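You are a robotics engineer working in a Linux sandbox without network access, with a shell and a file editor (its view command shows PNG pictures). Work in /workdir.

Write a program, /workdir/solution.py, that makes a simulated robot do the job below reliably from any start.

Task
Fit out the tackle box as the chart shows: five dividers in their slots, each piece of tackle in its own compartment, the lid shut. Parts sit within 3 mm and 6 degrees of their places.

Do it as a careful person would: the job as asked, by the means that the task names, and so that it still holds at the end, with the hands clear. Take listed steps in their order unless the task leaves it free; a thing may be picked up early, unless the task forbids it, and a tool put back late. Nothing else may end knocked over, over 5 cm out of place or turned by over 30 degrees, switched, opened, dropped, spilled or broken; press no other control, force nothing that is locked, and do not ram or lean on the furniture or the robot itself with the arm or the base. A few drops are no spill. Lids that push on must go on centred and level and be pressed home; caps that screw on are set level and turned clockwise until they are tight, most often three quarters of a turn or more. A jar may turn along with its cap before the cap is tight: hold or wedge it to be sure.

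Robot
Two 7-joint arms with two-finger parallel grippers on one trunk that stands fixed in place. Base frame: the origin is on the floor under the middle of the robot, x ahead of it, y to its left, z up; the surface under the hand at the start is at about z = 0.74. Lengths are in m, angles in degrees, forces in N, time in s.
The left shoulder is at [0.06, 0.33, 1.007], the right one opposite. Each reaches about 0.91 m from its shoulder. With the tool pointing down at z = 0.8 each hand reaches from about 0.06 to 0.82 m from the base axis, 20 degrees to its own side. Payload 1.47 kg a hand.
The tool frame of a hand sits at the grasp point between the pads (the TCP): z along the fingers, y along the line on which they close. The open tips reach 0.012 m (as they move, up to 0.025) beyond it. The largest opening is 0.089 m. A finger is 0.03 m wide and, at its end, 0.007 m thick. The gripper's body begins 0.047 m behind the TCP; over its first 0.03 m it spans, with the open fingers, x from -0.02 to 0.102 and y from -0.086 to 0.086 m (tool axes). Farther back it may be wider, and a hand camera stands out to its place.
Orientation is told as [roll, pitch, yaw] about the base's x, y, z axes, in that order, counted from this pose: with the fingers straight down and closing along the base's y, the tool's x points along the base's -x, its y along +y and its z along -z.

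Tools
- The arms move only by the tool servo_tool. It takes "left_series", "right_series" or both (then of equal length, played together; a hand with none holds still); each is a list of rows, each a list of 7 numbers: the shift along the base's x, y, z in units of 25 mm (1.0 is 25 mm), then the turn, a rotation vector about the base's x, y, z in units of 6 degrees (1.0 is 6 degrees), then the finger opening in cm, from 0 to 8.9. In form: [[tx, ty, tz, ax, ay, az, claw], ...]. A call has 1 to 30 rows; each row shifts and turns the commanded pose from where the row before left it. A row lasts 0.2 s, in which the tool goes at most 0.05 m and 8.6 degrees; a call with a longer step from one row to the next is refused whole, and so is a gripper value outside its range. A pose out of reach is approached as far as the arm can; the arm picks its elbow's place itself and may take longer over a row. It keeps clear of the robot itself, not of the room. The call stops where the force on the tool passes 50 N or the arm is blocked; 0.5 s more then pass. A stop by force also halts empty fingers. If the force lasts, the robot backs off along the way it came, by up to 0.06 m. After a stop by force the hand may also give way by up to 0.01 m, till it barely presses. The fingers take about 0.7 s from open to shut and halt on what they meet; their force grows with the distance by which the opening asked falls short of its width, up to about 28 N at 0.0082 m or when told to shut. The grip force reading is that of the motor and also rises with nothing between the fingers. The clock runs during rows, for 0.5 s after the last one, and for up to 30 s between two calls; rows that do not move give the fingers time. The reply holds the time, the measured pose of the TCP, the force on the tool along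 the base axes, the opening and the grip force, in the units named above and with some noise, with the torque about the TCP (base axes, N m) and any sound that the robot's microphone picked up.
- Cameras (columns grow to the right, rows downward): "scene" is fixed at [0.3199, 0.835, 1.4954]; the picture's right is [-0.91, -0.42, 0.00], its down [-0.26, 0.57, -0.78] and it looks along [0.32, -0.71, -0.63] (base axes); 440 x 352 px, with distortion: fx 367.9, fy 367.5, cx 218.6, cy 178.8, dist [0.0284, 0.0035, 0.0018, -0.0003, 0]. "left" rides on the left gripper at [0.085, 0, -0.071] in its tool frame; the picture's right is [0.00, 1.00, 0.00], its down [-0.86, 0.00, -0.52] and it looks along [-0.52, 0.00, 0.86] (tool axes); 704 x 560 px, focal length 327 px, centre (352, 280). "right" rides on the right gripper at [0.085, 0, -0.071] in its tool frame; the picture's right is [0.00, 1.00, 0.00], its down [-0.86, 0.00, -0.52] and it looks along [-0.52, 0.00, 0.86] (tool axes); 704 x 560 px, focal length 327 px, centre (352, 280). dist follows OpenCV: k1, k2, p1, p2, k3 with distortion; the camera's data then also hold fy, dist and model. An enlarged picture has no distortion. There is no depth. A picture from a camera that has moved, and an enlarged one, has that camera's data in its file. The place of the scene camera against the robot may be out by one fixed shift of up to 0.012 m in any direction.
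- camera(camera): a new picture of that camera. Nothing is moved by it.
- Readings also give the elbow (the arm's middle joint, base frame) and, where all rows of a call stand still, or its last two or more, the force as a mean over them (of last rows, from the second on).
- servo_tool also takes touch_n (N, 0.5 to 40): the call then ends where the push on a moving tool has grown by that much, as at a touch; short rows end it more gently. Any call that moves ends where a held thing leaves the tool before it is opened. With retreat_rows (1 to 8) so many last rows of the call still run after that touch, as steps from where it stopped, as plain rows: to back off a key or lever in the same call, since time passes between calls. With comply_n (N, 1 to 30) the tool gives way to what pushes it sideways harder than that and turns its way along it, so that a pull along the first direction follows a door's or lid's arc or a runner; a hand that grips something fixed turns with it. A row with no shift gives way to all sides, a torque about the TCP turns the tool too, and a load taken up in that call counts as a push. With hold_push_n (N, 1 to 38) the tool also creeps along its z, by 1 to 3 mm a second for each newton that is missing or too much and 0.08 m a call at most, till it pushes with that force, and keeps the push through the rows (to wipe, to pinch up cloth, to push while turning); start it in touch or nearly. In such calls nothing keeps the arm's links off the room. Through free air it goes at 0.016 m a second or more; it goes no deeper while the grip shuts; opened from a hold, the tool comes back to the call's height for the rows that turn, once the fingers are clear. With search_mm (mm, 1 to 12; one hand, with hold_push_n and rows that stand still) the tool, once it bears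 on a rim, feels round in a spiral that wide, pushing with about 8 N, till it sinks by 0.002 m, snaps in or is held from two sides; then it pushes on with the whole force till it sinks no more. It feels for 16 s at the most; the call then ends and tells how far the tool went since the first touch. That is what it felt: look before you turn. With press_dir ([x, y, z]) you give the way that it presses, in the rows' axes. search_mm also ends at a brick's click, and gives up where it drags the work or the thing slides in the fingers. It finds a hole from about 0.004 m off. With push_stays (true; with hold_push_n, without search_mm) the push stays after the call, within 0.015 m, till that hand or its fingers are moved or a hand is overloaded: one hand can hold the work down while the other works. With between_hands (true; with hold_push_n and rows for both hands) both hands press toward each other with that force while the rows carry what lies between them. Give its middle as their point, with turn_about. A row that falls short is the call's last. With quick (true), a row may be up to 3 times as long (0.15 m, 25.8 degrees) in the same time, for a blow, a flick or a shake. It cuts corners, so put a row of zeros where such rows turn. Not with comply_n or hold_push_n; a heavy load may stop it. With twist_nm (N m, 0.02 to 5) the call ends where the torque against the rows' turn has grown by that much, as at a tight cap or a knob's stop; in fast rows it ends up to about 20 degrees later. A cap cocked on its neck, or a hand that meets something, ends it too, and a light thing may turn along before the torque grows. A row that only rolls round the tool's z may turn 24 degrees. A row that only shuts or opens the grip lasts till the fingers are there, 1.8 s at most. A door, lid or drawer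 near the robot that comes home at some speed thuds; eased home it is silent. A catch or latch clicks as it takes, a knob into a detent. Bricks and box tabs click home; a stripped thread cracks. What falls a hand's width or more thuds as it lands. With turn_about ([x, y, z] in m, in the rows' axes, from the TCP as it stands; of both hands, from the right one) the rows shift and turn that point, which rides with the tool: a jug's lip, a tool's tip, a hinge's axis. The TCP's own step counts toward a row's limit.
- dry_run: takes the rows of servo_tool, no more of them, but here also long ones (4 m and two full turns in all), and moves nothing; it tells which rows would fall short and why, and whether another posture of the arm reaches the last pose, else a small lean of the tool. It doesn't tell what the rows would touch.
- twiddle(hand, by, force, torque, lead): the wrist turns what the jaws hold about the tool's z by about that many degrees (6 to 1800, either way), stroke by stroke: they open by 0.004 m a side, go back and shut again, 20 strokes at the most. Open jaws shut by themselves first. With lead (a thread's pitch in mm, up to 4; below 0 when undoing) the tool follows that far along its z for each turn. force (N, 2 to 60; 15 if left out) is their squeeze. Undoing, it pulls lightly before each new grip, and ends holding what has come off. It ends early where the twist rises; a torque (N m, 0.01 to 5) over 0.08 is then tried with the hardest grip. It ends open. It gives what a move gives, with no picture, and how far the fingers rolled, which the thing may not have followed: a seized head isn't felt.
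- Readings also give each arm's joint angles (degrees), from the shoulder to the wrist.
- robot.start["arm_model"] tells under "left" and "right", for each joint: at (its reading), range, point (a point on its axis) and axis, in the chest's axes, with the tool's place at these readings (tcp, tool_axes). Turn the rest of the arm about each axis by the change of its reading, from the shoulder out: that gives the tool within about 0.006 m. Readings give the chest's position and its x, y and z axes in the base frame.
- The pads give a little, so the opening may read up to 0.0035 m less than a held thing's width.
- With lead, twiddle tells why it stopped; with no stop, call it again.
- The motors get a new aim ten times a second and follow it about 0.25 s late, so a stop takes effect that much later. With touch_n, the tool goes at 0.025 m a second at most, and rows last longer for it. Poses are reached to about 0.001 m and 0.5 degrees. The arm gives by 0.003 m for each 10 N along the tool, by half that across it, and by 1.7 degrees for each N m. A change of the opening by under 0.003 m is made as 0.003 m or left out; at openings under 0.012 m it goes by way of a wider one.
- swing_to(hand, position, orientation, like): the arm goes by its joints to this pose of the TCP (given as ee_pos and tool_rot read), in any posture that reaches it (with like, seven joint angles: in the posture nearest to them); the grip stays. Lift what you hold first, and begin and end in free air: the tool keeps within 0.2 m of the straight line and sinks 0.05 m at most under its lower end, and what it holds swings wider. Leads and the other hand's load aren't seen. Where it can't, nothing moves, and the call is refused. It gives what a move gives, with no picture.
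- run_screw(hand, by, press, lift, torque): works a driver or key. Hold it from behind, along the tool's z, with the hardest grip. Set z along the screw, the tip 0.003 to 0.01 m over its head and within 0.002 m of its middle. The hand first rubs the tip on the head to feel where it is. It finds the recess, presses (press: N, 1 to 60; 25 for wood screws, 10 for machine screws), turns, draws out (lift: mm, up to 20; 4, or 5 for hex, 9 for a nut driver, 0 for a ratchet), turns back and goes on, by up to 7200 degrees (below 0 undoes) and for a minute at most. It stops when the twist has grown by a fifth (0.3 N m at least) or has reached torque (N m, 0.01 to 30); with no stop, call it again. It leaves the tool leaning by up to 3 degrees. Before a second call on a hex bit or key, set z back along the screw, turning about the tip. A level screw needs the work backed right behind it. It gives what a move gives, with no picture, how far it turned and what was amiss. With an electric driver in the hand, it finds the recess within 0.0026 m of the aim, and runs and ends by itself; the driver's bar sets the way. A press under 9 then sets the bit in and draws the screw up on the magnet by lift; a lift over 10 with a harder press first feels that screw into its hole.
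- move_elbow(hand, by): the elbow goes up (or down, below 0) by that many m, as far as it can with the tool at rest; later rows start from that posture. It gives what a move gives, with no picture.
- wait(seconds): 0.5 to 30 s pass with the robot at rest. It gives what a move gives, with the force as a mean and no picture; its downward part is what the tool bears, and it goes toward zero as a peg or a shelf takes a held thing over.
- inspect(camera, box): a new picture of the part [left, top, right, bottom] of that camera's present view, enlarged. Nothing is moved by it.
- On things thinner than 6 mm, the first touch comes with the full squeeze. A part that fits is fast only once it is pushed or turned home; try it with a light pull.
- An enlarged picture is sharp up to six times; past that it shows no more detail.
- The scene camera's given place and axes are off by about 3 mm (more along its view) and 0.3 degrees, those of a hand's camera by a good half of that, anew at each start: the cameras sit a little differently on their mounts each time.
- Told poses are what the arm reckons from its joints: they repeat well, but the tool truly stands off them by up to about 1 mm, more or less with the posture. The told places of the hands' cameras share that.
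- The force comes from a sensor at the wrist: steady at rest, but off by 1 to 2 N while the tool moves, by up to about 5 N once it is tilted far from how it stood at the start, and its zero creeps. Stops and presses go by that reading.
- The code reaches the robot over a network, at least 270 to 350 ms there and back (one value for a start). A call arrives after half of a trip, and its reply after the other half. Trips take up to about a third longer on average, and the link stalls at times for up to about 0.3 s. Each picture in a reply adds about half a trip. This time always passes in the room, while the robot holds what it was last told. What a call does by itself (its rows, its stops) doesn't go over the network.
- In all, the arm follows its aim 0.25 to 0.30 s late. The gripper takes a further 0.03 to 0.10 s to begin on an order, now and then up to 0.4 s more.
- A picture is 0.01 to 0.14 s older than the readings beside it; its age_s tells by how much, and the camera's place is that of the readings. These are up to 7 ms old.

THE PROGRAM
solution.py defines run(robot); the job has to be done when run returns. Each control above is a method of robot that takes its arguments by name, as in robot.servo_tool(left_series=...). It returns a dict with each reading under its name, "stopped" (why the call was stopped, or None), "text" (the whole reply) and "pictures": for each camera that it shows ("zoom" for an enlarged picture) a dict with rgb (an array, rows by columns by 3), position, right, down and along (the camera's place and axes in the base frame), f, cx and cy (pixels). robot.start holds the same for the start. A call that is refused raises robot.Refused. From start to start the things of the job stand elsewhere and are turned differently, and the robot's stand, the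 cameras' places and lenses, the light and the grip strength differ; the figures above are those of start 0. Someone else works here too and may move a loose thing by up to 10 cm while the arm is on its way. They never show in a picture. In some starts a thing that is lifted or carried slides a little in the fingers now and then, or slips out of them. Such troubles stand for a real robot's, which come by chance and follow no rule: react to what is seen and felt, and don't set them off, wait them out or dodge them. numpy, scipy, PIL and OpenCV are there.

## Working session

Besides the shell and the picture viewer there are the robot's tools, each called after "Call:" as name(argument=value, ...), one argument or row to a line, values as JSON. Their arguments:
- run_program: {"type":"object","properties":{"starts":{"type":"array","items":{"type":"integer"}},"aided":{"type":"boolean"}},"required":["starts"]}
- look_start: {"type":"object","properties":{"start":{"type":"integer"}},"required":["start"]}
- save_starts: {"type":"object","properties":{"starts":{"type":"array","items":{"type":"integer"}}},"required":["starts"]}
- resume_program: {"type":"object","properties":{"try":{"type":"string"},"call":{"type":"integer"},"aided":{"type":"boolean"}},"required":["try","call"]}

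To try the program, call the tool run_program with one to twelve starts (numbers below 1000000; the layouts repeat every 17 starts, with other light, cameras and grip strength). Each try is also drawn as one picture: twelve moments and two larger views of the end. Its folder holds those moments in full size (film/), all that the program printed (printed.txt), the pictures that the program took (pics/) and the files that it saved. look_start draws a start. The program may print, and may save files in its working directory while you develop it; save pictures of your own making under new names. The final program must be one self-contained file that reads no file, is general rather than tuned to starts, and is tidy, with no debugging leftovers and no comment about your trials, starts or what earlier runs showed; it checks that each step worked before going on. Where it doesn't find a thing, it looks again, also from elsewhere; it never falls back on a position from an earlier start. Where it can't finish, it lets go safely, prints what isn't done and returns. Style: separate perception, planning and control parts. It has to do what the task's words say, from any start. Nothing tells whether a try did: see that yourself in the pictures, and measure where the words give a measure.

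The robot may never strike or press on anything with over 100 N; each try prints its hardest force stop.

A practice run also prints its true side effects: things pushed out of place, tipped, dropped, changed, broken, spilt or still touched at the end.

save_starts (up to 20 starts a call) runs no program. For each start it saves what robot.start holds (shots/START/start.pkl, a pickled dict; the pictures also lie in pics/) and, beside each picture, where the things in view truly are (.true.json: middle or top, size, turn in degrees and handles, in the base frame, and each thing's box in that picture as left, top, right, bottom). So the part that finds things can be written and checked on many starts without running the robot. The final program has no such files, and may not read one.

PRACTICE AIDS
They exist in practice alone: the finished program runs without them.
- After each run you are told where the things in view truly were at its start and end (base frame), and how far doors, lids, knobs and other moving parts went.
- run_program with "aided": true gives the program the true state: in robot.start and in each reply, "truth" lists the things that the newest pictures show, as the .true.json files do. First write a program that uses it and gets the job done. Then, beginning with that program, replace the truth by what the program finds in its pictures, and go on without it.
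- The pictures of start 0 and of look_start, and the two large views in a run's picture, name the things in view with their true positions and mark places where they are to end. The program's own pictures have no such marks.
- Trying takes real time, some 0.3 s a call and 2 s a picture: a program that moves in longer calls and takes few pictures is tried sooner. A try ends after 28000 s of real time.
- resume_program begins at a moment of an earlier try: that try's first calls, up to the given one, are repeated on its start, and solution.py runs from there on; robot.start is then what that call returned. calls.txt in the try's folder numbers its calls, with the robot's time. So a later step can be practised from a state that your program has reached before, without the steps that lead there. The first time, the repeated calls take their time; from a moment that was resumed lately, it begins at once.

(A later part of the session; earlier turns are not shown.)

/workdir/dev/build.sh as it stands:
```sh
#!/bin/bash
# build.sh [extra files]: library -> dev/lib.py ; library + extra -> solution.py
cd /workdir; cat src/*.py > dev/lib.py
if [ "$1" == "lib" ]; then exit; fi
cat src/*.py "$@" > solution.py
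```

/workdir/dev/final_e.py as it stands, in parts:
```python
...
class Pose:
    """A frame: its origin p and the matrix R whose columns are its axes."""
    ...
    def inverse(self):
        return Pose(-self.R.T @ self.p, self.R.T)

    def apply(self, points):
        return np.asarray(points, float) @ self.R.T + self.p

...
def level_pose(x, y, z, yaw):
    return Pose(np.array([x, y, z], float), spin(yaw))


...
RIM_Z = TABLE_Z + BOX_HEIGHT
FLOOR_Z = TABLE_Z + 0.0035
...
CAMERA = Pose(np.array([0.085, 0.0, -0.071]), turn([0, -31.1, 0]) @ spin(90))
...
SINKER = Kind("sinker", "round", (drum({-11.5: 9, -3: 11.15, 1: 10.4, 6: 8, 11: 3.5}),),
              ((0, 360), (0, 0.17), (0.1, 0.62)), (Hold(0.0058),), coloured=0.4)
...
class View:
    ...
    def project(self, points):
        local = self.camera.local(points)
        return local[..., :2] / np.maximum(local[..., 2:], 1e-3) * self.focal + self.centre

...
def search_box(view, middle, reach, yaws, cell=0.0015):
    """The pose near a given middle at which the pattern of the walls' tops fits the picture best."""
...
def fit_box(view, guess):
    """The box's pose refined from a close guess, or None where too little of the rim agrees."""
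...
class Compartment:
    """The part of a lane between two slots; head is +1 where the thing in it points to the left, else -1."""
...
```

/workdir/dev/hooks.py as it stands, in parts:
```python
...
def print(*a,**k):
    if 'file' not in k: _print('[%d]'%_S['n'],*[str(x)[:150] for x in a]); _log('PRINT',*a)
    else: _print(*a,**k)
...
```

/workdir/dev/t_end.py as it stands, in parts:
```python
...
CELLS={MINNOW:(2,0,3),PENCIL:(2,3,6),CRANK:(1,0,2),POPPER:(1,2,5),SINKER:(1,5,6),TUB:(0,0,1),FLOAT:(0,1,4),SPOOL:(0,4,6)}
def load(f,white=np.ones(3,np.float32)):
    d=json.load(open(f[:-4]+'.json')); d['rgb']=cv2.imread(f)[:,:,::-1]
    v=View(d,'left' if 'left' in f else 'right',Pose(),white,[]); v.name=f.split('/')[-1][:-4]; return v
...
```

```bash
cd /workdir && cat src/e_things.py
```

```text
# ---- Loose things ----------------------------------------------------------------------------------------------------

@dataclass(eq=False)
class Sighting:
    """Where a thing was seen, and how well its outline there matches the views (0 to 1; 0 for a mere guess)."""
    kind: Kind
    pose: Pose
    match: float = 0.0
    views: tuple = ()

    def adopt(self, other):
        self.pose, self.match, self.views = other.pose, other.match, other.views

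    def distance(self, points):
        local = self.pose.local(points)
        return np.min([(local @ faces[:, :3].T + faces[:, 3]).max(-1) for faces in self.kind.faces], 0)


def outlines(view, kind, pose):
    """The convex outline of each of the thing's parts in the picture."""
    pixels = [view.project(pose.apply(part)) for part in kind.parts]
    return [part[cv2.convexHull(part.astype(np.float32), returnPoints=False)[:, 0]] for part in pixels]


def outline_distance(view, kind, pose, pixels):
    """How far, in mm, the pixels lie outside the thing's outline."""
    distances = []
    for corners in outlines(view, kind, pose):
        normals = (np.roll(corners, -1, 0) - corners) @ [[0, -1], [1, 0]]
        normals /= np.linalg.norm(normals, axis=1, keepdims=True) + 1e-9
        distances.append((pixels @ normals.T - (corners * normals).sum(1)).max(1))
    return np.min(distances, 0) * 1000 * view.depth(pose.p) / view.focal


def drawn(view, kind, pose, margin=0.0):
    """The mask of the pixels that the thing, grown by a margin, would cover."""
    mask, width = np.zeros(view.val.shape, np.uint8), round(2 * margin * view.focal / max(view.depth(pose.p), 0.03))
    for corners in outlines(view, kind, pose):
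        corners = np.round(np.clip(corners, -4000, 4000) * 8).astype(np.int32)
        cv2.fillConvexPoly(mask, corners, 1, shift=3)
        if width > 1:
            cv2.polylines(mask, [corners], True, 1, width, shift=3)
    return mask > 0


def disc(pixels):
    return cv2.getStructuringElement(cv2.MORPH_ELLIPSE, (2 * int(max(pixels, 1)) + 1,) * 2)


def silhouette(view, kind, pose, reach):
    """The mask of what shows of the thing within reach of where it is expected.

    That is its own colour, and whatever is joined to it and unlike the ground round about.
    """
    near = drawn(view, kind, pose, reach)
    own = near & view.own_colour(kind)
    mask = own.copy()
    if kind.mottled and own.any() and not near.all():
        ring, ground = drawn(view, kind, pose, reach + 0.005) & ~near, np.zeros((TINTS, TINTS), np.float32)
        np.add.at(ground, tuple(view.tint[ring].T), 1)
        common = cv2.GaussianBlur(ground, (0, 0), 1) > 0.002 * ground.sum()
        mask[near] |= ndimage.distance_transform_edt(~common)[tuple(view.tint[near].T)] > 1.5
        mask[near] |= (view.sat[near] < 0.16) & (view.val[near] > 1.3 * np.percentile(view.val[ring], 80))
    size = view.focal / max(view.depth(pose.p), 0.03) / 1000
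    mask = cv2.morphologyEx(cv2.medianBlur(mask.astype(np.uint8), 3), cv2.MORPH_CLOSE, disc(size))
    _, labels = cv2.connectedComponents(mask)
    votes = np.bincount(labels[own & drawn(view, kind, pose, reach / 2)], minlength=2)
    votes[0] = 0
    return np.isin(labels, np.flatnonzero(votes > 0.05 * votes.max()))


def border(view, kind, pose, reach, blocks):
    """Up to some 120 pixels on the true border of the thing's silhouette."""
    contours, _ = cv2.findContours(silhouette(view, kind, pose, reach).astype(np.uint8), cv2.RETR_EXTERNAL,
                                   cv2.CHAIN_APPROX_NONE)
    pixels = np.concatenate([np.zeros((0, 1, 2), int), *contours])[:, 0]
    inner = cv2.erode(drawn(view, kind, pose, reach).astype(np.uint8), disc(1))
    pixels = pixels[inner[pixels[:, 1], pixels[:, 0]] > 0][::len(pixels) // 120 + 1].astype(float)
    return pixels[is_shown(view, kind, pose, pixels, blocks)]


def is_shown(view, kind, pose, pixels, blocks):
    """At which of the pixels nothing stands between the camera and the thing."""
    front = Block(pose, kind.half).grown(0.004).entry(view.camera.p, view.rays(pixels)) + 0.007
    return ~view.hidden(pixels, np.minimum(front, view.depth(pose.p) + min(kind.half[1:].max(), 0.01)), blocks)


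def overlap(view, kind, pose, blocks):
    """The shares of the thing's outline that show its colours and its silhouette, and that should show it."""
    model, seen = drawn(view, kind, pose), silhouette(view, kind, pose, 0.008)
    white = np.zeros_like(model)
    if kind.form == "long" and seen.any():  # A dark back looks like shade, a white belly like the floor.
        level = np.median(view.val[seen])
        white = model & (view.sat < 0.16) & (view.val > max(0.9 * level, 0.45))
        seen |= white | (model & (view.val < 0.5 * level))
    if kind.form != "plate":
        seen = ndimage.binary_fill_holes(seen)
    rows, columns = np.nonzero(model | seen)
    stride = len(rows) // 1500 + 1
    shown = is_shown(view, kind, pose, np.column_stack([columns, rows])[::stride].astype(float), blocks)
    at = rows[::stride][shown], columns[::stride][shown]
    whole = max(model.sum(), *(cv2.contourArea(corners.astype(np.float32)) for corners in outlines(view, kind, pose)))
    own = (model & view.own_colour(kind))[at].sum()
    return np.array([own + min(white[at].sum(), 2 * own), (model & seen)[at].sum(), shown.sum()]) * stride / (whole + 1)


def match(views, kind, pose, blocks=()):
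    coloured, common, union = np.sum([overlap(view, kind, pose, blocks) for view in views], 0)
    return float(min(common, coloured / kind.coloured) / (union + 0.08))


def fit_thing(views, kind, guess, slack, blocks=(), reaches=(0.012, 0.004), axes=None):
    """The sighting near a guess whose outline fits the views.

    slack tells how far off the guess may be, in mm along and degrees about the axes (its own if none are given).
    """
    axes = guess.R if axes is None else axes

    def pose(v):
        return guess.turned(axes @ v[3:]).shifted(axes @ v[:3] / 1000)

    def misfit(v):
        off = np.concatenate([outline_distance(view, kind, pose(v), pixels) for view, pixels in zip(views, borders)])
        return np.concatenate([soft * np.arcsinh(off / soft), 2 * v / slack])

    values, views = np.zeros(6), [view for view in views if view.faces(guess.p, kind.half.max())]
    for reach in reaches:
        borders, soft = [border(view, kind, pose(values), reach, blocks) for view in views], 125 * reach
        if sum(map(len, borders)) < 12:
            return Sighting(kind, guess)
        values = least_squares(lambda v: misfit(v - 100), values + 100, method="lm", diff_step=1e-4, xtol=1e-5,
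                               ftol=1e-3, max_nfev=150).x - 100
    return Sighting(kind, pose(values), match(views, kind, pose(values), blocks), tuple(views))


LYING_SLACK = np.array([20, 20, 0.05, 0.1, 0.1, 20])


def slack_of(kind, views):
    """How far off a guess at a thing that lies about may be; one view alone tells little about its height."""
    slack = {"long": [20, 20, 4, 3, 10, 30], "round": [20, 20, 4, 12, 12, 5], "plate": [20, 20, 4, 10, 10, 30],
             "board": [50, 50, 0.1, 0.1, 0.1, 30]}[kind.form]
    return np.array(slack, float) * (1 if len(views) > 1 else np.array([1, 1, 0.1, 0.3, 0.3, 1]))


def postures(kind, middle, yaw):
    """The ways in which a thing may lie whose colour shows round a middle, stretched along a yaw."""
    if kind.form == "long":
        return [level_pose(*middle, yaw + flip) @ Pose(np.array([-kind.mark, 0, 0])) for flip in (0, 180)]
    if kind.form == "round":
        tilts = [(way, 30 if kind is SPOOL else 90) for way in range(0, 360, 60)]
        tilts += [(way, 90) for way in range(0, 180, 45) if kind is SPOOL]
        return [Pose(middle)] + [Pose(middle, spin(way) @ turn([0, tilt, 0])) for way, tilt in tilts]
    return [level_pose(*middle, yaw), *(Pose(middle, spin(yaw + way) @ turn([90, 0, 0])) for way in (0, 90))]


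def colour_patches(view, kind, blocks=()):
    """The middle, on the level at which things lie, and the yaw of each patch of the kind's colour and size."""
    own = cv2.morphologyEx(view.own_colour(kind).astype(np.uint8), cv2.MORPH_OPEN, np.ones((2, 2)))
    _, labels, stats, middles = cv2.connectedComponentsWithStats(cv2.morphologyEx(own, cv2.MORPH_CLOSE, disc(1)))
    level, found = BOARD_Z + 0.004, []
    for index in np.flatnonzero(stats[1:, cv2.CC_STAT_AREA] > 20) + 1:
        middle = view.on_level(middles[index], level)
        depth = view.depth(middle)
        share = stats[index, cv2.CC_STAT_AREA] * (depth / view.focal) ** 2 / (4 * np.prod(np.sort(kind.half)[1:]))
        least = 0.025 if kind.form == "long" else 0.2 * kind.coloured
        if (least < share < 2 and (WORK_AREA[0] < middle[:2]).all() and (middle[:2] < WORK_AREA[1]).all()
                and not view.hidden(middles[index][None], depth, blocks)[0]):
            points = view.on_level(np.argwhere(labels == index)[:, ::-1], level)
            found.append((points.mean(0), heading(np.linalg.eigh(np.cov(points[:, :2].T))[1][:, 1]), share))
    return [patch[:2] for patch in sorted(found, key=lambda patch: abs(np.log(patch[2] / 0.7)))[:6]]


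def label_votes(views, tub):
    """How much more the end of the tub toward its z looks like the one with the white label than the other does.

    A label is white from every side, unlike a base that mirrors a lamp.
    """
    votes = {-1: [], 1: []}
    for view, end in product(views, votes):
        spots = tub.apply(grid(*[np.linspace(-0.006, 0.006, 5)] * 2, [end * TUB.half[2]]))
        facing = end * tub.R[:, 2] @ unit(view.camera.p - spots[12])
        if facing > 0.15 and not view.hidden(view.project(spots), view.depth(spots)).all():
            votes[end].append(facing * (view.sample(view.sat < 0.18, spots).mean() - 0.3))
    return min(votes[1], default=0.0) - min(votes[-1], default=0.0)


def eye_votes(views, kind, pose):
    """How much more the end of a lure toward its x looks like the one with the eye than the other does."""
    votes, (place, across, colour) = 0.0, kind.eye
    for view, end in product(views, (-1, 1)):
        spots = grid(end * place + np.linspace(-0.006, 0.006, 13), np.linspace(-across, across, 11), [0.0])
        spots = pose.apply(spots) + 0.005 * unit(view.camera.p - pose.p)
        ring = view.colour(*colour) & (view.val > 0.85 * np.median(view.sample(view.val, spots)))
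        votes += end * view.sample(ring, spots).mean()
    return votes


def right_way_round(views, thing):
    """The sighting, turned end for end if its marks call for that where its outline doesn't tell."""
    if thing.kind is TUB and label_votes(views, thing.pose) < 0:
        return replace(thing, pose=thing.pose @ Pose(R=turn([180, 0, 0])))
    if thing.kind.eye and eye_votes(views, thing.kind, thing.pose) < -0.02:
        return replace(thing, pose=thing.pose @ Pose(R=spin(180)))
    return thing


def search_thing(views, kind, blocks=()):
    """The sightings, best first, that fit the patches of the kind's colour in the views."""
    sightings = []
    for view in views[::-1]:
        for middle, yaw in colour_patches(view, kind, blocks):
            if any(sighting.match > 0.75 and drawn(view, kind, sighting.pose)[tuple(view.pixel(middle)[::-1])]
                   for sighting in sightings):
                continue
            guesses = postures(kind, middle, yaw)[:1 if kind.form == "round" else None]
            rough = [fit_thing([view], kind, guess, slack_of(kind, [view]), blocks, (0.012,)) for guess in guesses]
            fits = [fit_thing(views, kind, one.pose, slack_of(kind, views), blocks, (0.02, 0.008, 0.004))
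                    for one in rough if one.match > 0.35]
            if fits and kind.form == "round" and fits[0].match > 0.5:
                tilted = [fit_thing(views, kind, guess, slack_of(kind, views), blocks, (0.006, 0.004))
                          for guess in postures(kind, fits[0].pose.p, yaw)[1:]]
                fits += [replace(one, match=one.match - 0.01) for one in tilted]
            sightings += [one for one in fits if kind is not FLOAT or one.pose.local(middle)[0] < kind.mark / 3]
    return sorted((right_way_round(views, sighting) for sighting in sightings), key=lambda sighting: -sighting.match)


def sight_again(views, thing, others, blocks):
    """The best sighting in the views of a thing that is expected at a pose among other things, or None.

    A thing that was just set down most likely lies as it was left.
    """
    kind = thing.kind
    near = [fit_thing(views, kind, thing.pose, slack_of(kind, views), blocks)]
    if kind is DIVIDER:
        near.append(fit_thing(views, kind, flattened(kind, thing.pose), LYING_SLACK, blocks, (0.012, 0.004), np.eye(3)))
    near = max(near, key=lambda one: one.match)
    trust = 0.15 if thing.match == 0 and kind is not DIVIDER and near.pose.apart(thing.pose)[0] < 0.008 else 0.02
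    found = [one for one in search_thing(views, kind, blocks)
             if one.pose.apart(thing.pose)[0] < 0.2 and not any(is_part_of(one, other) for other in others)]
    if kind is DIVIDER and near.match > 0.68:  # Others of its kind may stand near by.
        found = [one for one in found if one.pose.apart(near.pose)[0] < 0.02]
    best = max([near, *found], key=lambda one: one.match + trust * (one is near))
    if best.match + trust * (best is near) < 0.52:
        return None
    return right_way_round(views, best)


def flattened(kind, pose):
    """The pose turned the shortest way to one in which the thing can lie or stand on level ground."""
    if kind.form == "long":
        return level_pose(*pose.p, pose.yaw) @ Pose(R=turn([0, kind.pitch, 0]))
    axes = pose.R.T[2 if kind.form == "round" else 0:]
    return pose.turned(swing(max([*axes, *-axes], key=lambda axis: axis[2]), UP))


def settle(views, thing, levels, blocks):
    """The sighting refined by knowing that a thing lies on one of the levels, and flat unless it looks otherwise."""
    kind, pose = thing.kind, thing.pose
    flat = flattened(kind, pose)
    if kind.form == "long":
        pose = level_pose(*pose.p, pose.yaw) @ Pose(R=turn([0, np.degrees(np.arcsin(-pose.R[2, 0])), 0]))
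    tilt = flat.apart(pose)[1]
    if tilt < 35 and (kind is DIVIDER or len(levels) == 1):
        lying = max((fit_thing(views, kind, kind.resting(flat, level), LYING_SLACK, blocks, (0.007, 0.004), np.eye(3))
                     for level in levels), key=lambda one: one.match)
        if lying.match > thing.match - 0.04:
            return lying
    if tilt < (30 if kind is SINKER else 12 if kind.form == "round" else 4):
        pose = flat
    lowest = pose.apply(kind.points)[:, 2].min()
    level = min(levels, key=lambda z: abs(z + 0.001 - lowest))
    lying, gap = fit_lying(views, kind, kind.resting(pose, level), blocks), abs(level + 0.001 - lowest)
    return lying if gap < 0.0045 or (gap < 0.01 and lying.match > thing.match - 0.08) else thing


def settle_spool(views, spool, rests, blocks):
    """The sighting of the spool in the best of the rests, as its outline tells little of its tilt; else None."""
    lying = max((fit_lying(views, SPOOL, rest, blocks) for rest in rests),
                key=lambda one: one.match - np.arccos(min(abs(one.pose.R[:, 2] @ spool.pose.R[:, 2]), 1)) / 5)
    return lying if lying.match > spool.match - 0.06 else None


def fit_lying(views, kind, pose, blocks):
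    """The sighting near a pose whose height and tilt are known."""
    return fit_thing(views, kind, pose, LYING_SLACK, blocks, (0.004,), np.eye(3))


def edge_scores(view, kind, pose, others, blocks):
    """How well the thing's outline, moved from a pose to each of some others close by, parts light from dark."""
    contours, _ = cv2.findContours(drawn(view, kind, pose).astype(np.uint8), cv2.RETR_LIST, cv2.CHAIN_APPROX_NONE)
    pixels = np.concatenate([np.zeros((0, 1, 2)), *contours])[:, 0]
    normals = (np.roll(pixels, -3, 0) - np.roll(pixels, 3, 0)) @ [[0, 1], [-1, 0]]
    normals *= 0.001 * view.focal / view.depth(pose.p) / (np.linalg.norm(normals, axis=1, keepdims=True) + 1e-9)
    pairs = np.array([pixels - normals, pixels + normals])[:, is_shown(view, kind, pose, pixels, blocks)]
    pairs = pose.local(view.on_level(pairs[:, ::len(pixels) // 150 + 1], pose.p[2]))
    points = np.array([other.apply(pairs) for other in others])
    light, own = view.sample(np.log(view.val + 0.05), points), view.sample(view.own_colour(kind), points)
    return (np.clip(light[:, 0] - light[:, 1], 0, 0.3) + 0.1 * (own[:, 0] - own[:, 1])).sum(1)


def eyelet_scores(view, kind, pose, others, blocks):
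    """How well bright spots fit the eyelets at a lure's ends, when it is moved from a pose to each of some others."""
    ends = np.outer([kind.points[:, 0].min() - 0.001, kind.points[:, 0].max() + 0.001], [1, 0, 0])
    ends = ends[~view.hidden(view.project(pose.apply(ends)), view.depth(pose.apply(ends)) - 0.004, blocks)]
    size, light = 0.0013 * view.focal / view.depth(pose.p), np.log(view.rgb.min(2) + 0.05)
    spots = cv2.GaussianBlur(light, (0, 0), size) - cv2.GaussianBlur(light, (0, 0), 2 * size)
    return 10 * np.clip(view.sample(spots, np.array([other.apply(ends) for other in others])), 0, 0.3).sum(1)


def sharpened(views, thing, blocks):
    """The sighting of a piece of tackle in the box, refined by its edges, as colours bleed over the dark floor."""
    if thing.kind in (DIVIDER, SINKER):
        return thing
    kind, pose, shifts = thing.kind, thing.pose, np.linspace(-0.004, 0.004, 17)
    measures = (edge_scores, eyelet_scores) if kind in LURES else (edge_scores,)
    if kind.form == "round":  # Only its top is lit.
        heights = kind.points @ pose.R[2]
        kind = replace(kind, parts=(kind.points[heights > heights.max() - 0.004],))
    moves = grid(shifts, shifts, [0.0], np.linspace(-5, 5, 11) if kind.form == "long" else [0.0])
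    others = [pose.turned(UP * move[3]).shifted(move[:3]) for move in moves]
    scores = sum(measure(view.enlarged or view, kind, pose, others, blocks) for measure in measures for view in views)
    best = moves[scores >= scores.max() - 0.05 * abs(scores.max())].mean(0)
    return replace(thing, pose=pose.turned(UP * best[3]).shifted(best[:3]))


def stand_tub(views, tub, blocks):
    """The sighting of the tub upright on the box's floor, if the views show its label and rim that way; else None."""
    circle, top = np.array([spin(angle)[:, 0] for angle in range(0, 360, 15)]), TUB.half[2] * UP

    def least_share(pose):
        label, rim = pose.p + top + 0.0088 * circle, pose.p + top + 0.012 * circle
        return min(min(view.sample(view.colour((0, 360), (0, 0.25), (0.25, 1)), label).mean(),
                       view.sample(view.own_colour(TUB), rim).mean() + 0.25) for view in views)

    best = max((sharpened(views, replace(tub, pose=TUB.resting(Pose(point), FLOOR_Z)), blocks)
                for point in (tub.pose.p, tub.pose.apply(top))), key=lambda one: least_share(one.pose))
    return best if least_share(best.pose) > 0.7 else None


def sight_in_place(views, thing, blocks):
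    """The sighting of a thing if the views show it about where it was seen before, else None."""
    kind = thing.kind
    now = fit_thing(views, kind, thing.pose, slack_of(kind, views[:1]), blocks, (0.007, 0.004))
    shift, angle = now.pose.apart(thing.pose)
    shows = now.match > (0.2 if kind is DIVIDER else min(0.45, 0.7 * thing.match))
    return now if shows and shift < 0.007 and (angle < 12 or kind.form == "round") else None


def sight_held(views, kind, expected, axes, blocks):
    """The sighting of a thing between fingers that close along the y of the axes, along which it can't slide.

    Tackle is partly hidden or shaded there; it counts as having slid only where the views leave no doubt, and never
    as having slid upward.
    """
    seen = fit_thing(views, kind, expected, np.array([8, 0.7, 8, 1.5, 10, 1.5]), blocks, (0.012, 0.005, 0.0025), axes)
    unmoved = Sighting(kind, expected, match(views, kind, expected, blocks))
    shift, angle = seen.pose.apart(expected)
    plain = (seen.match > unmoved.match + 0.1 and seen.pose.p[2] < expected.p[2] + 0.002
             and (kind.form == "round" or shift > 0.0065 or angle > 8))
    return seen if seen.match > 0.5 and (plain or kind is DIVIDER) else unmoved


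def is_gone(views, thing, blocks):
    """Whether the views show the place of an earlier sighting without the thing."""
    facing = [view for view in views if view.faces(thing.pose.p, 0.0)]
    coloured, _, shown = sum((overlap(view, thing.kind, thing.pose, blocks) for view in facing), np.zeros(3))
    return thing.match == 0 or (shown > 0.6 and coloured < 0.3 * thing.kind.coloured * shown)


def is_part_of(thing, other):
    """Whether a sighting merely shows a part of another, better seen thing."""
    inside = other.distance(thing.pose.apply(thing.kind.rough_skin)) < 0.003
    return other.kind is not thing.kind and other.match > thing.match - 0.05 and inside.mean() > 0.55


def distinct(things):
    """The sightings without those that repeat an earlier one."""
    return [thing for number, thing in enumerate(things)
            if all(thing.pose.apart(earlier.pose)[0] > 0.025 for earlier in things[:number])]


def sight_racked(views, rack, place, blocks):
    """The sighting of a divider at a place in the rack. It may lean there; the fingers will set it upright."""
    blocks = [*blocks, *rack_blocks(rack)[1:],
              *(Block(other, DIVIDER.half) for other in rack_places(rack) if other.apart(place)[0] > RACK_PITCH / 2)]
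    foot = Pose(np.array([0, 0, 0.004 - DIVIDER.half[2]]))
    guess = max((place @ foot @ Pose(R=turn([lean, 0, 0])) @ foot.inverse() for lean in (0, -10, 10)),
                key=lambda pose: match(views, DIVIDER, pose, blocks))
    seen = fit_thing(views, DIVIDER, guess, np.array([4, 1, 0.05, 3, 0.1, 0.5]), blocks, (0.006, 0.003))
    along, across, _ = place.local((seen.pose @ foot).p)
    return replace(seen, pose=place.shifted(along * place.R[:, 0]), match=seen.match * (abs(across) < 0.0035))


def is_seated(views, seat, blocks):
    """Whether the views show a divider's top edge just where it lies when the divider is right down in a seat."""
    edge, verdicts = seat.apply(grid(np.linspace(-0.018, 0.018, 9), [0.0], [DIVIDER.half[2]])), []
    for view in views:
        across = unit(cross(seat.R[:, 0], view.camera.p - edge[4]))
        across *= np.copysign(1, across[2])
        shown = edge[~view.hidden(view.project(edge), view.depth(edge) - 0.004, blocks)]
        if len(shown) > 4:
            margin = 0.003 + DIVIDER.half[1] * abs(across @ seat.R[:, 1]) + 2 * view.depth(edge[4]) / view.focal
            on = view.sample(view.own_colour(DIVIDER) | view.colour(*SHINING_EDGE), shown - 0.001 * across[2] * across)
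            beyond = view.sample(view.own_colour(DIVIDER), shown + margin * across)
            verdicts.append(on.mean() > 0.5 and beyond.mean() < 0.3)
    return bool(verdicts) and all(verdicts)


def lid_angle(views, box):
    """How far the lid stands open, by where all the views show its tab; None if they don't."""
    tab = grid(np.linspace(-TAB_END + 0.002, -LID_LENGTH - 0.002, 4), np.linspace(-0.017, 0.017, 9), [0.002])
    angles = np.arange(0, 131.0)
    points = np.concatenate([lid_frame(box, angle).apply(tab) for angle in angles])
    yellow = [np.maximum(view.sample(view.own_colour(DIVIDER), points),
                         0.15 * view.hidden(view.project(points), view.depth(points))) for view in views]
    score = np.reshape(yellow, (len(views), len(angles), -1)).mean(2).prod(0) ** (1 / len(views))
    peak = (score > score.max() - 0.05) & (np.abs(angles - angles[score.argmax()]) < 5)
    return float(angles[peak].mean()) if score.max() > 0.35 else None


PLAN_CELL = 0.003


def plan_of(views, colour, z, blocks=()):
    """A plan of the level z over the work area: 1 where most of the views that show a place show that colour there."""
    axes = [np.arange(low, high, PLAN_CELL) for low, high in WORK_AREA.T]
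    points = np.pad(grid(*axes), ((0, 0), (0, 1)), constant_values=z)
    votes = sum((view.sample(view.colour(*colour), points, 0.5) - 0.5) * (view.depth(points) > 0.05)
                * ~view.hidden(view.project(points), view.depth(points), blocks) for view in views)
    return (votes > 0.1).reshape(len(axes[0]), -1).astype(np.uint8)


def bare_table(views):
    """A plan that tells how far round each place the views show nothing but the table's top."""
    plan = cv2.morphologyEx(plan_of(views, TABLE_WOOD, TABLE_Z), cv2.MORPH_CLOSE, disc(1))
    return ndimage.distance_transform_edt(np.pad(plan, 1))[1:-1, 1:-1] * PLAN_CELL


def find_board(views, kind, known, blocks):
    """The pose of a board of light wood: the known one, if any, unless the views clearly show another."""
    plan, cell = plan_of(views, LIGHT_WOOD, BOARD_Z, blocks), PLAN_CELL
    plan = cv2.morphologyEx(cv2.morphologyEx(plan, cv2.MORPH_CLOSE, disc(1)), cv2.MORPH_OPEN, disc(3))
    sightings = []
    for contour in cv2.findContours(plan, cv2.RETR_EXTERNAL, cv2.CHAIN_APPROX_NONE)[0]:
        if 0.4 < cv2.contourArea(contour) * cell ** 2 / (4 * kind.half[0] * kind.half[1]) < 1.7:
            middle, _, yaw = cv2.minAreaRect((contour[:, 0, ::-1] * cell + WORK_AREA[0]).astype(np.float32))
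            sightings += [fit_thing(views, kind, level_pose(*middle, BOARD_Z - kind.half[2], wrap(yaw + way, 180)),
                                    slack_of(kind, views), blocks, (0.03, 0.012, 0.004)) for way in (0, 90)]
    best, least = max(sightings, key=lambda sighting: sighting.match, default=None), 0.6
    if best and known is not None and best.pose.apart(known)[0] > 0.01:
        facing = [view for view in views if view.faces(known.p, kind.half.max())]
        least = max(least, match(facing, kind, known, blocks) + 0.1 if facing else 0.0)
    return best.pose if best and best.match > least else known


def follow_board(views, kind, pose, blocks):
    """The pose of a board that was seen before, refined if the views show it there."""
    if pose is None or not any(view.faces(pose.p, 0.0) for view in views):
        return pose
    seen = fit_thing(views, kind, pose, np.array([5, 5, 0.1, 0.1, 0.1, 3]), blocks)
    return seen.pose if seen.match > 0.78 else pose
```

```bash
cd /workdir && cat dev/t_end.py; cat src/c_view.py; du -sh runs; df -h . | tail -1; nproc; ls runs | tr '\n' ' ' | tail -c 1500
```

```text
import sys,glob,json; sys.path.insert(0,'/workdir/dev')
from lib import *
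CELLS={MINNOW:(2,0,3),PENCIL:(2,3,6),CRANK:(1,0,2),POPPER:(1,2,5),SINKER:(1,5,6),TUB:(0,0,1),FLOAT:(0,1,4),SPOOL:(0,4,6)}
def load(f,white=np.ones(3,np.float32)):
    d=json.load(open(f[:-4]+'.json')); d['rgb']=cv2.imread(f)[:,:,::-1]
    v=View(d,'left' if 'left' in f else 'right',Pose(),white,[]); v.name=f.split('/')[-1][:-4]; return v
def close_views(run,box,n=2,near=0.26):
    out=[]
    for f in sorted(glob.glob(f'runs/{run}/pics/*t.png'))[::-1]:
        d=json.load(open(f[:-4]+'.json'))
        if np.linalg.norm(np.array(d['position'])-box.p)>near: continue
        v=load(f); b=fit_box(v,search_box(v,box.p,0.015,box.yaw+np.arange(-4,5,2.0)))
        if b is None: continue
        box=b; out.append((v,b))
        if len(out)==n: break
    return out
def rect(v,b,kind,z,px=5,half=(0.03,0.062)):
    c=Compartment(*CELLS[kind])
    xs=np.arange(half[0],-half[0],-0.001/px); ys=np.arange(half[1],-half[1],-0.001/px)
    P=np.stack(np.meshgrid(xs,ys,[z-RIM_Z],indexing='ij'),-1)[:,:,0]+c.middle
    uv=v.project(b.apply(P.reshape(-1,3))).reshape(len(xs),len(ys),2).astype(np.float32)
    im=cv2.remap((v.rgb[:,:,::-1]**0.8*255).astype(np.uint8),uv[...,0],uv[...,1],cv2.INTER_CUBIC)
    h,w=im.shape[:2]
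    for s in(-1,1):
        x=int(w/2+s*kind.half[0]*1000*px); cv2.line(im,(x,0),(x,h),(0,255,255),1)
    cv2.line(im,(0,h//2),(w,h//2),(0,255,255),1)
    return im
if __name__=='__main__':
    kind={k.name[:2]:k for k in TACKLE}[sys.argv[1]]; rows=[]
    for l in open('dev/r052.txt'):
        s,b,*_=l.split('|')
        if s not in sys.argv[2:]: continue
        b=[float(x) for x in b.split()]; box=level_pose(b[0]/1000,b[1]/1000,RIM_Z,b[2]+90)
        row=[]
        for v,bb in close_views('052_start'+s,box,3):
            im=rect(v,bb,kind,FLOOR_Z+0.008,4); cv2.putText(im,s+' '+v.name+' %.0f'%(1000*bb.apart(box.at_height(bb.p[2]))[0]),(3,15),0,0.5,(255,255,255),1); row.append(im)
        rows.append(np.hstack(row))
    cv2.imwrite('/tmp/v2.png',np.vstack(rows))

# ======================================================================================================================
# Perception
# ======================================================================================================================

TINTS = 80


def white_point(picture):
    """A camera's colour cast, from the grey floor that shows beside the warmer wood in a picture's upper half."""
    rgb = np.asarray(picture["rgb"], np.float32) / 255
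    rgb = cv2.GaussianBlur(rgb[:len(rgb) // 2], (0, 0), 1.5).reshape(-1, 3)
    rgb = rgb[(rgb.min(1) > 0.08) & (rgb.max(1) < 0.95)]
    if len(rgb) < 500:
        return np.ones(3, np.float32)
    coolness = np.log(rgb[:, 2] / rgb[:, 0])
    white = np.median(rgb[coolness > np.percentile(coolness, 90) - 0.15], 0)
    return white / white.mean()


class View:
    """A hand camera's picture with the camera's pose, corrected for its colour cast and the error of its mount.

    It may come with an enlarged view of the thing that it was taken of.
    """

    def __init__(self, picture, side, mount_error, white, hands):
        axes = np.column_stack([picture["right"], picture["down"], picture["along"]])
        self.told = Pose(np.array(picture["position"], float), Rotation.from_matrix(axes).as_matrix())
        self.camera = self.told @ mount_error
        self.focal = float(picture["f"])
        self.centre = np.array([picture["cx"], picture["cy"]], float) - 0.5
        self.rgb = np.minimum(np.asarray(picture["rgb"], np.float32) / 255 / white, 1 / white.max())
        self.hue, self.sat, self.val = cv2.split(cv2.cvtColor(cv2.GaussianBlur(self.rgb, (0, 0), 0.8),
                                                              cv2.COLOR_RGB2HSV))
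        self.side, self.hands, self.enlarged, self._masks = side, list(hands), None, {}

    @cached_property
    def tint(self):
        """Each pixel's colour, apart from its brightness, as two indices below TINTS."""
        level = np.log(cv2.GaussianBlur(self.rgb, (0, 0), 0.8) + 0.04)
        return np.clip((level[..., [0, 2]] - level[..., [1]]) / 0.03 + TINTS / 2, 0, TINTS - 1).astype(np.uint8)

    def project(self, points):
        local = self.camera.local(points)
        return local[..., :2] / np.maximum(local[..., 2:], 1e-3) * self.focal + self.centre

    def rays(self, pixels):
        flat = (np.asarray(pixels, float) - self.centre) / self.focal
        return np.concatenate([flat, np.ones_like(flat[..., :1])], -1) @ self.camera.R.T

    def on_level(self, pixels, z):
        rays = self.rays(pixels)
        return self.camera.p + rays * (z - self.camera.p[2]) / np.minimum(rays[..., 2:], -1e-3)

    def sample(self, image, points, outside=0.0):
        """The image's values where the points appear."""
        pixels = self.project(points)
        return ndimage.map_coordinates(np.asarray(image, np.float32), [pixels[..., 1], pixels[..., 0]], order=1,
                                       cval=outside)

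    def hidden(self, pixels, depth, blocks=()):
        """Which pixels lie outside the picture, or show a hand or one of the blocks nearer than the depth."""
        rays, size = self.rays(pixels), np.array(self.val.shape[::-1])
        result = ((pixels < 2) | (pixels > size - 3)).any(-1)
        for block in [*self.hands, *blocks]:
            result |= block.grown(0.0015).entry(self.camera.p, rays) < depth
        return result

    def pixel(self, point):
        return np.clip(np.round(self.project(point)), 0, np.array(self.val.shape[::-1]) - 1).astype(int)

    def faces(self, point, radius):
        """Whether a ball round the point comes into the picture."""
        depth, outside = self.depth(point), np.linalg.norm(self.project(point) - self.pixel(point))
        return depth > 0.04 and outside < 1 + radius * self.focal / depth

    def depth(self, point):
        return self.camera.local(point)[..., 2]

    def colour(self, hue, sat=(0, 1), val=(0, 1)):
        """The mask of pixels within the given ranges."""
        if (hue, sat, val) not in self._masks:
            self._masks[hue, sat, val] = (((self.hue - hue[0]) % 360 <= hue[1] - hue[0]) & (self.sat >= sat[0])
                                          & (self.sat <= sat[1]) & (self.val >= val[0])
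                                          & (np.minimum(self.val, 1) <= val[1]))
        return self._masks[hue, sat, val]

    def own_colour(self, kind):
        return reduce(np.logical_or, (self.colour(*shade) for shade in kind.shades), self.colour(*kind.colour))

28G	runs
/dev/vda        252G   30G   52G  37% /
2
t115 038_start120 038_start122 038_start127 038_start128 038_start129 038_start130 038_start133 038_start134 038_start135 044_start133 044_start200 044_start205 044_start220 044_start246 044_start250 044_start285 044_start289 045_start120 046_start246 047_start246 048_start246 049_start301 049_start308 050_start310 050_start311 050_start312 050_start313 050_start314 050_start315 050_start316 050_start317 050_start319 051_start312 052_start400 052_start401 052_start402 052_start403 052_start404 052_start405 052_start406 052_start407 052_start408 052_start409 052_start410 052_start411 053_start412 053_start413 053_start414 053_start415 053_start416 053_start417 053_start418 053_start419 053_start420 053_start421 053_start422 053_start423 054_start424 054_start425 054_start426 054_start427 054_start428 054_start429 054_start430 054_start431 054_start432 054_start433 054_start434 054_start435 055_start426 056_start425 057_start436 057_start437 057_start438 057_start439 057_start440 057_start441 057_start442 057_start443 057_start444 057_start445 058_start446 058_start447 058_start448 058_start449 058_start450 058_start451 058_start452 058_start453 058_start454 058_start455 059_start456 059_start457 059_start458 059_start459 059_start460 059_start461 059_start462 059_start463 059_start464 059_start465 060_start462 061_start462 062_start462 063_start462 064_start466 064_start467 064_start468 064_start469 064_start470 064_start471 064_start472 064_start473 064_start474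 064_start475 
```

```bash
cd /workdir && grep -n "def close_view" -A18 src/k_scene.py; dev/build.sh lib; cat > dev/t_si.py <<'E'
from t_end import *
import pickle
from multiprocessing import Pool
def one(job):
    r,l=job
    s,b,d,t=l.split('|'); b=[float(x) for x in b.split()]; box=level_pose(b[0]/1000,b[1]/1000,RIM_Z,b[2]+90)
    run='%s_start%s'%(r,s); c=Compartment(*CELLS[SINKER]); out=[]
    for f in sorted(glob.glob(f'runs/{run}/pics/*t.png')):
        d=json.load(open(f[:-4]+'.json')); n=int(f.split('/')[-1].split('_')[0])
        if n<250: continue
        p,a=np.array(d['position']),np.array(d['along'])
        if a[2]>-0.5: continue
        aim=p+a*(FLOOR_Z+0.011-p[2])/a[2]
        if np.linalg.norm((aim-box.apply(c.middle))[:2])>0.012 or p[2]>0.96: continue
        v=load(f); bb=fit_box(v,search_box(v,box.p,0.015,box.yaw+np.arange(-4,5,2.0)))
        if bb is not None: out.append((f,bb.p,bb.R))
    return run,out
if __name__=='__main__':
    jobs=[(r,l) for r in ('052','053','058','059','064') for l in open(f'dev/r{r}.txt') if l.strip()]
    with Pool(2) as P: R=P.map(one,jobs)
    pickle.dump(R,open('dev/si.pkl','wb'))
    print([(r[-3:],len(o)) for r,o in R])
E
cd /workdir && time python3 dev/t_si.py
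```

```text
170:def close_view(reach, point, yaw, obstacles):
171-    """The cost and the tool pose of the best view of a point from near by, with a yaw near the given one; or None."""
172-    options = []
173-    for offset, pitch, roll in product((-15, 0, 15), (0, -15, 15, -30), (0, -15, 15)):
174-        tool = tool_pose(point, yaw + offset, pitch, roll) @ Pose(np.array([0, 0, -0.1]))
175-        options.append((reach.strain(tool) + lean_cost(tool.R[2, 2]) + abs(offset) / 10, tool))
176-    for cost, tool in sorted(options, key=lambda option: option[0]):
177-        camera = (tool @ CAMERA).p
178-        if (cost < np.inf and hand_clearance(tool, WIDE_OPEN, obstacles) > 0.02
179-                and all(block.entry(camera, point - camera) > 0.8 for block in obstacles if isinstance(block, Block))):
180-            return cost, tool
181-    return None
182-
183-
184-def watch_posts(box, sign, bearings):
185-    """Tool poses at one side of the box, from which the camera sees what is held over it."""
186-    return [camera_pose(box.apply(spin(-sign * bearing) @ [-0.35, 0, 0.15]), box.p) for bearing in bearings]
187-
188-
[('400', 0), ('401', 1), ('402', 1), ('403', 0), ('404', 1), ('405', 0), ('406', 3), ('407', 1), ('408', 0), ('409', 1), ('410', 0), ('411', 1), ('412', 0), ('414', 0), ('415', 1), ('416', 1), ('417', 0), ('418', 1), ('419', 0), ('420', 1), ('421', 0), ('422', 1), ('423', 0), ('446', 0), ('447', 0), ('448', 0), ('449', 0), ('450', 0), ('451', 0), ('452', 0), ('453', 0), ('454', 0), ('455', 0), ('456', 0), ('457', 0), ('458', 0), ('459', 1), ('460', 1), ('461', 0), ('463', 0), ('464', 0), ('465', 0), ('466', 1), ('467', 0), ('468', 0), ('469', 0), ('470', 0), ('471', 0), ('472', 1), ('473', 0), ('474', 1), ('475', 0)]
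real	0m5.023s
user	0m5.423s
sys	0m0.339s
```

```bash
cd /workdir && python3 - <<'E'
s=open('dev/t_si.py').read()
s=s.replace("aim=p+a*(FLOOR_Z+0.011-p[2])/a[2]","aim=(Pose(p,np.column_stack([d['right'],d['down'],d['along']]))@CAMERA.inverse()).apply([0,0,0.1])")
s=s.replace("or p[2]>0.96","or abs(aim[2]-FLOOR_Z-0.0115)>0.008")
open('dev/t_si.py','w').write(s)
E
time python3 dev/t_si.py; cat > dev/t_si2.py <<'E'
from t_end import *
import pickle
R=pickle.load(open('dev/si.pkl','rb')); tiles=[]
lo,hi=int(sys.argv[1]),int(sys.argv[2])
for run,o in R[lo:hi]:
    for f,p,M in o[:2]:
        v=load(f); b=Pose(p,M); c=Compartment(*CELLS[SINKER])
        u=v.project(b.apply(c.middle)*[1,1,0]+[0,0,FLOOR_Z+0.015]).astype(int)
        im=cv2.resize((v.rgb[u[1]-35:u[1]+35,u[0]-35:u[0]+35,::-1]**0.8*255).astype(np.uint8),(210,210),interpolation=cv2.INTER_CUBIC)
        cv2.putText(im,run[-3:]+' '+v.name,(3,15),0,0.5,(255,255,255),1); tiles.append(im)
while len(tiles)%8: tiles.append(tiles[0]*0)
cv2.imwrite('/tmp/v2.png',np.vstack([np.hstack(tiles[i:i+8]) for i in range(0,len(tiles),8)]))
E
python3 dev/t_si2.py 28 52
```

```text
[('400', 2), ('401', 2), ('402', 2), ('403', 2), ('404', 2), ('405', 2), ('406', 3), ('407', 2), ('408', 2), ('409', 2), ('410', 2), ('411', 2), ('412', 1), ('414', 2), ('415', 2), ('416', 2), ('417', 2), ('418', 2), ('419', 2), ('420', 2), ('421', 2), ('422', 2), ('423', 2), ('446', 2), ('447', 2), ('448', 2), ('449', 2), ('450', 2), ('451', 1), ('452', 2), ('453', 2), ('454', 2), ('455', 2), ('456', 2), ('457', 2), ('458', 2), ('459', 2), ('460', 3), ('461', 2), ('463', 6), ('464', 4), ('465', 2), ('466', 2), ('467', 2), ('468', 2), ('469', 2), ('470', 2), ('471', 2), ('472', 2), ('473', 2), ('474', 3), ('475', 2)]
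real	0m5.110s
user	0m9.390s
sys	0m0.376s
```

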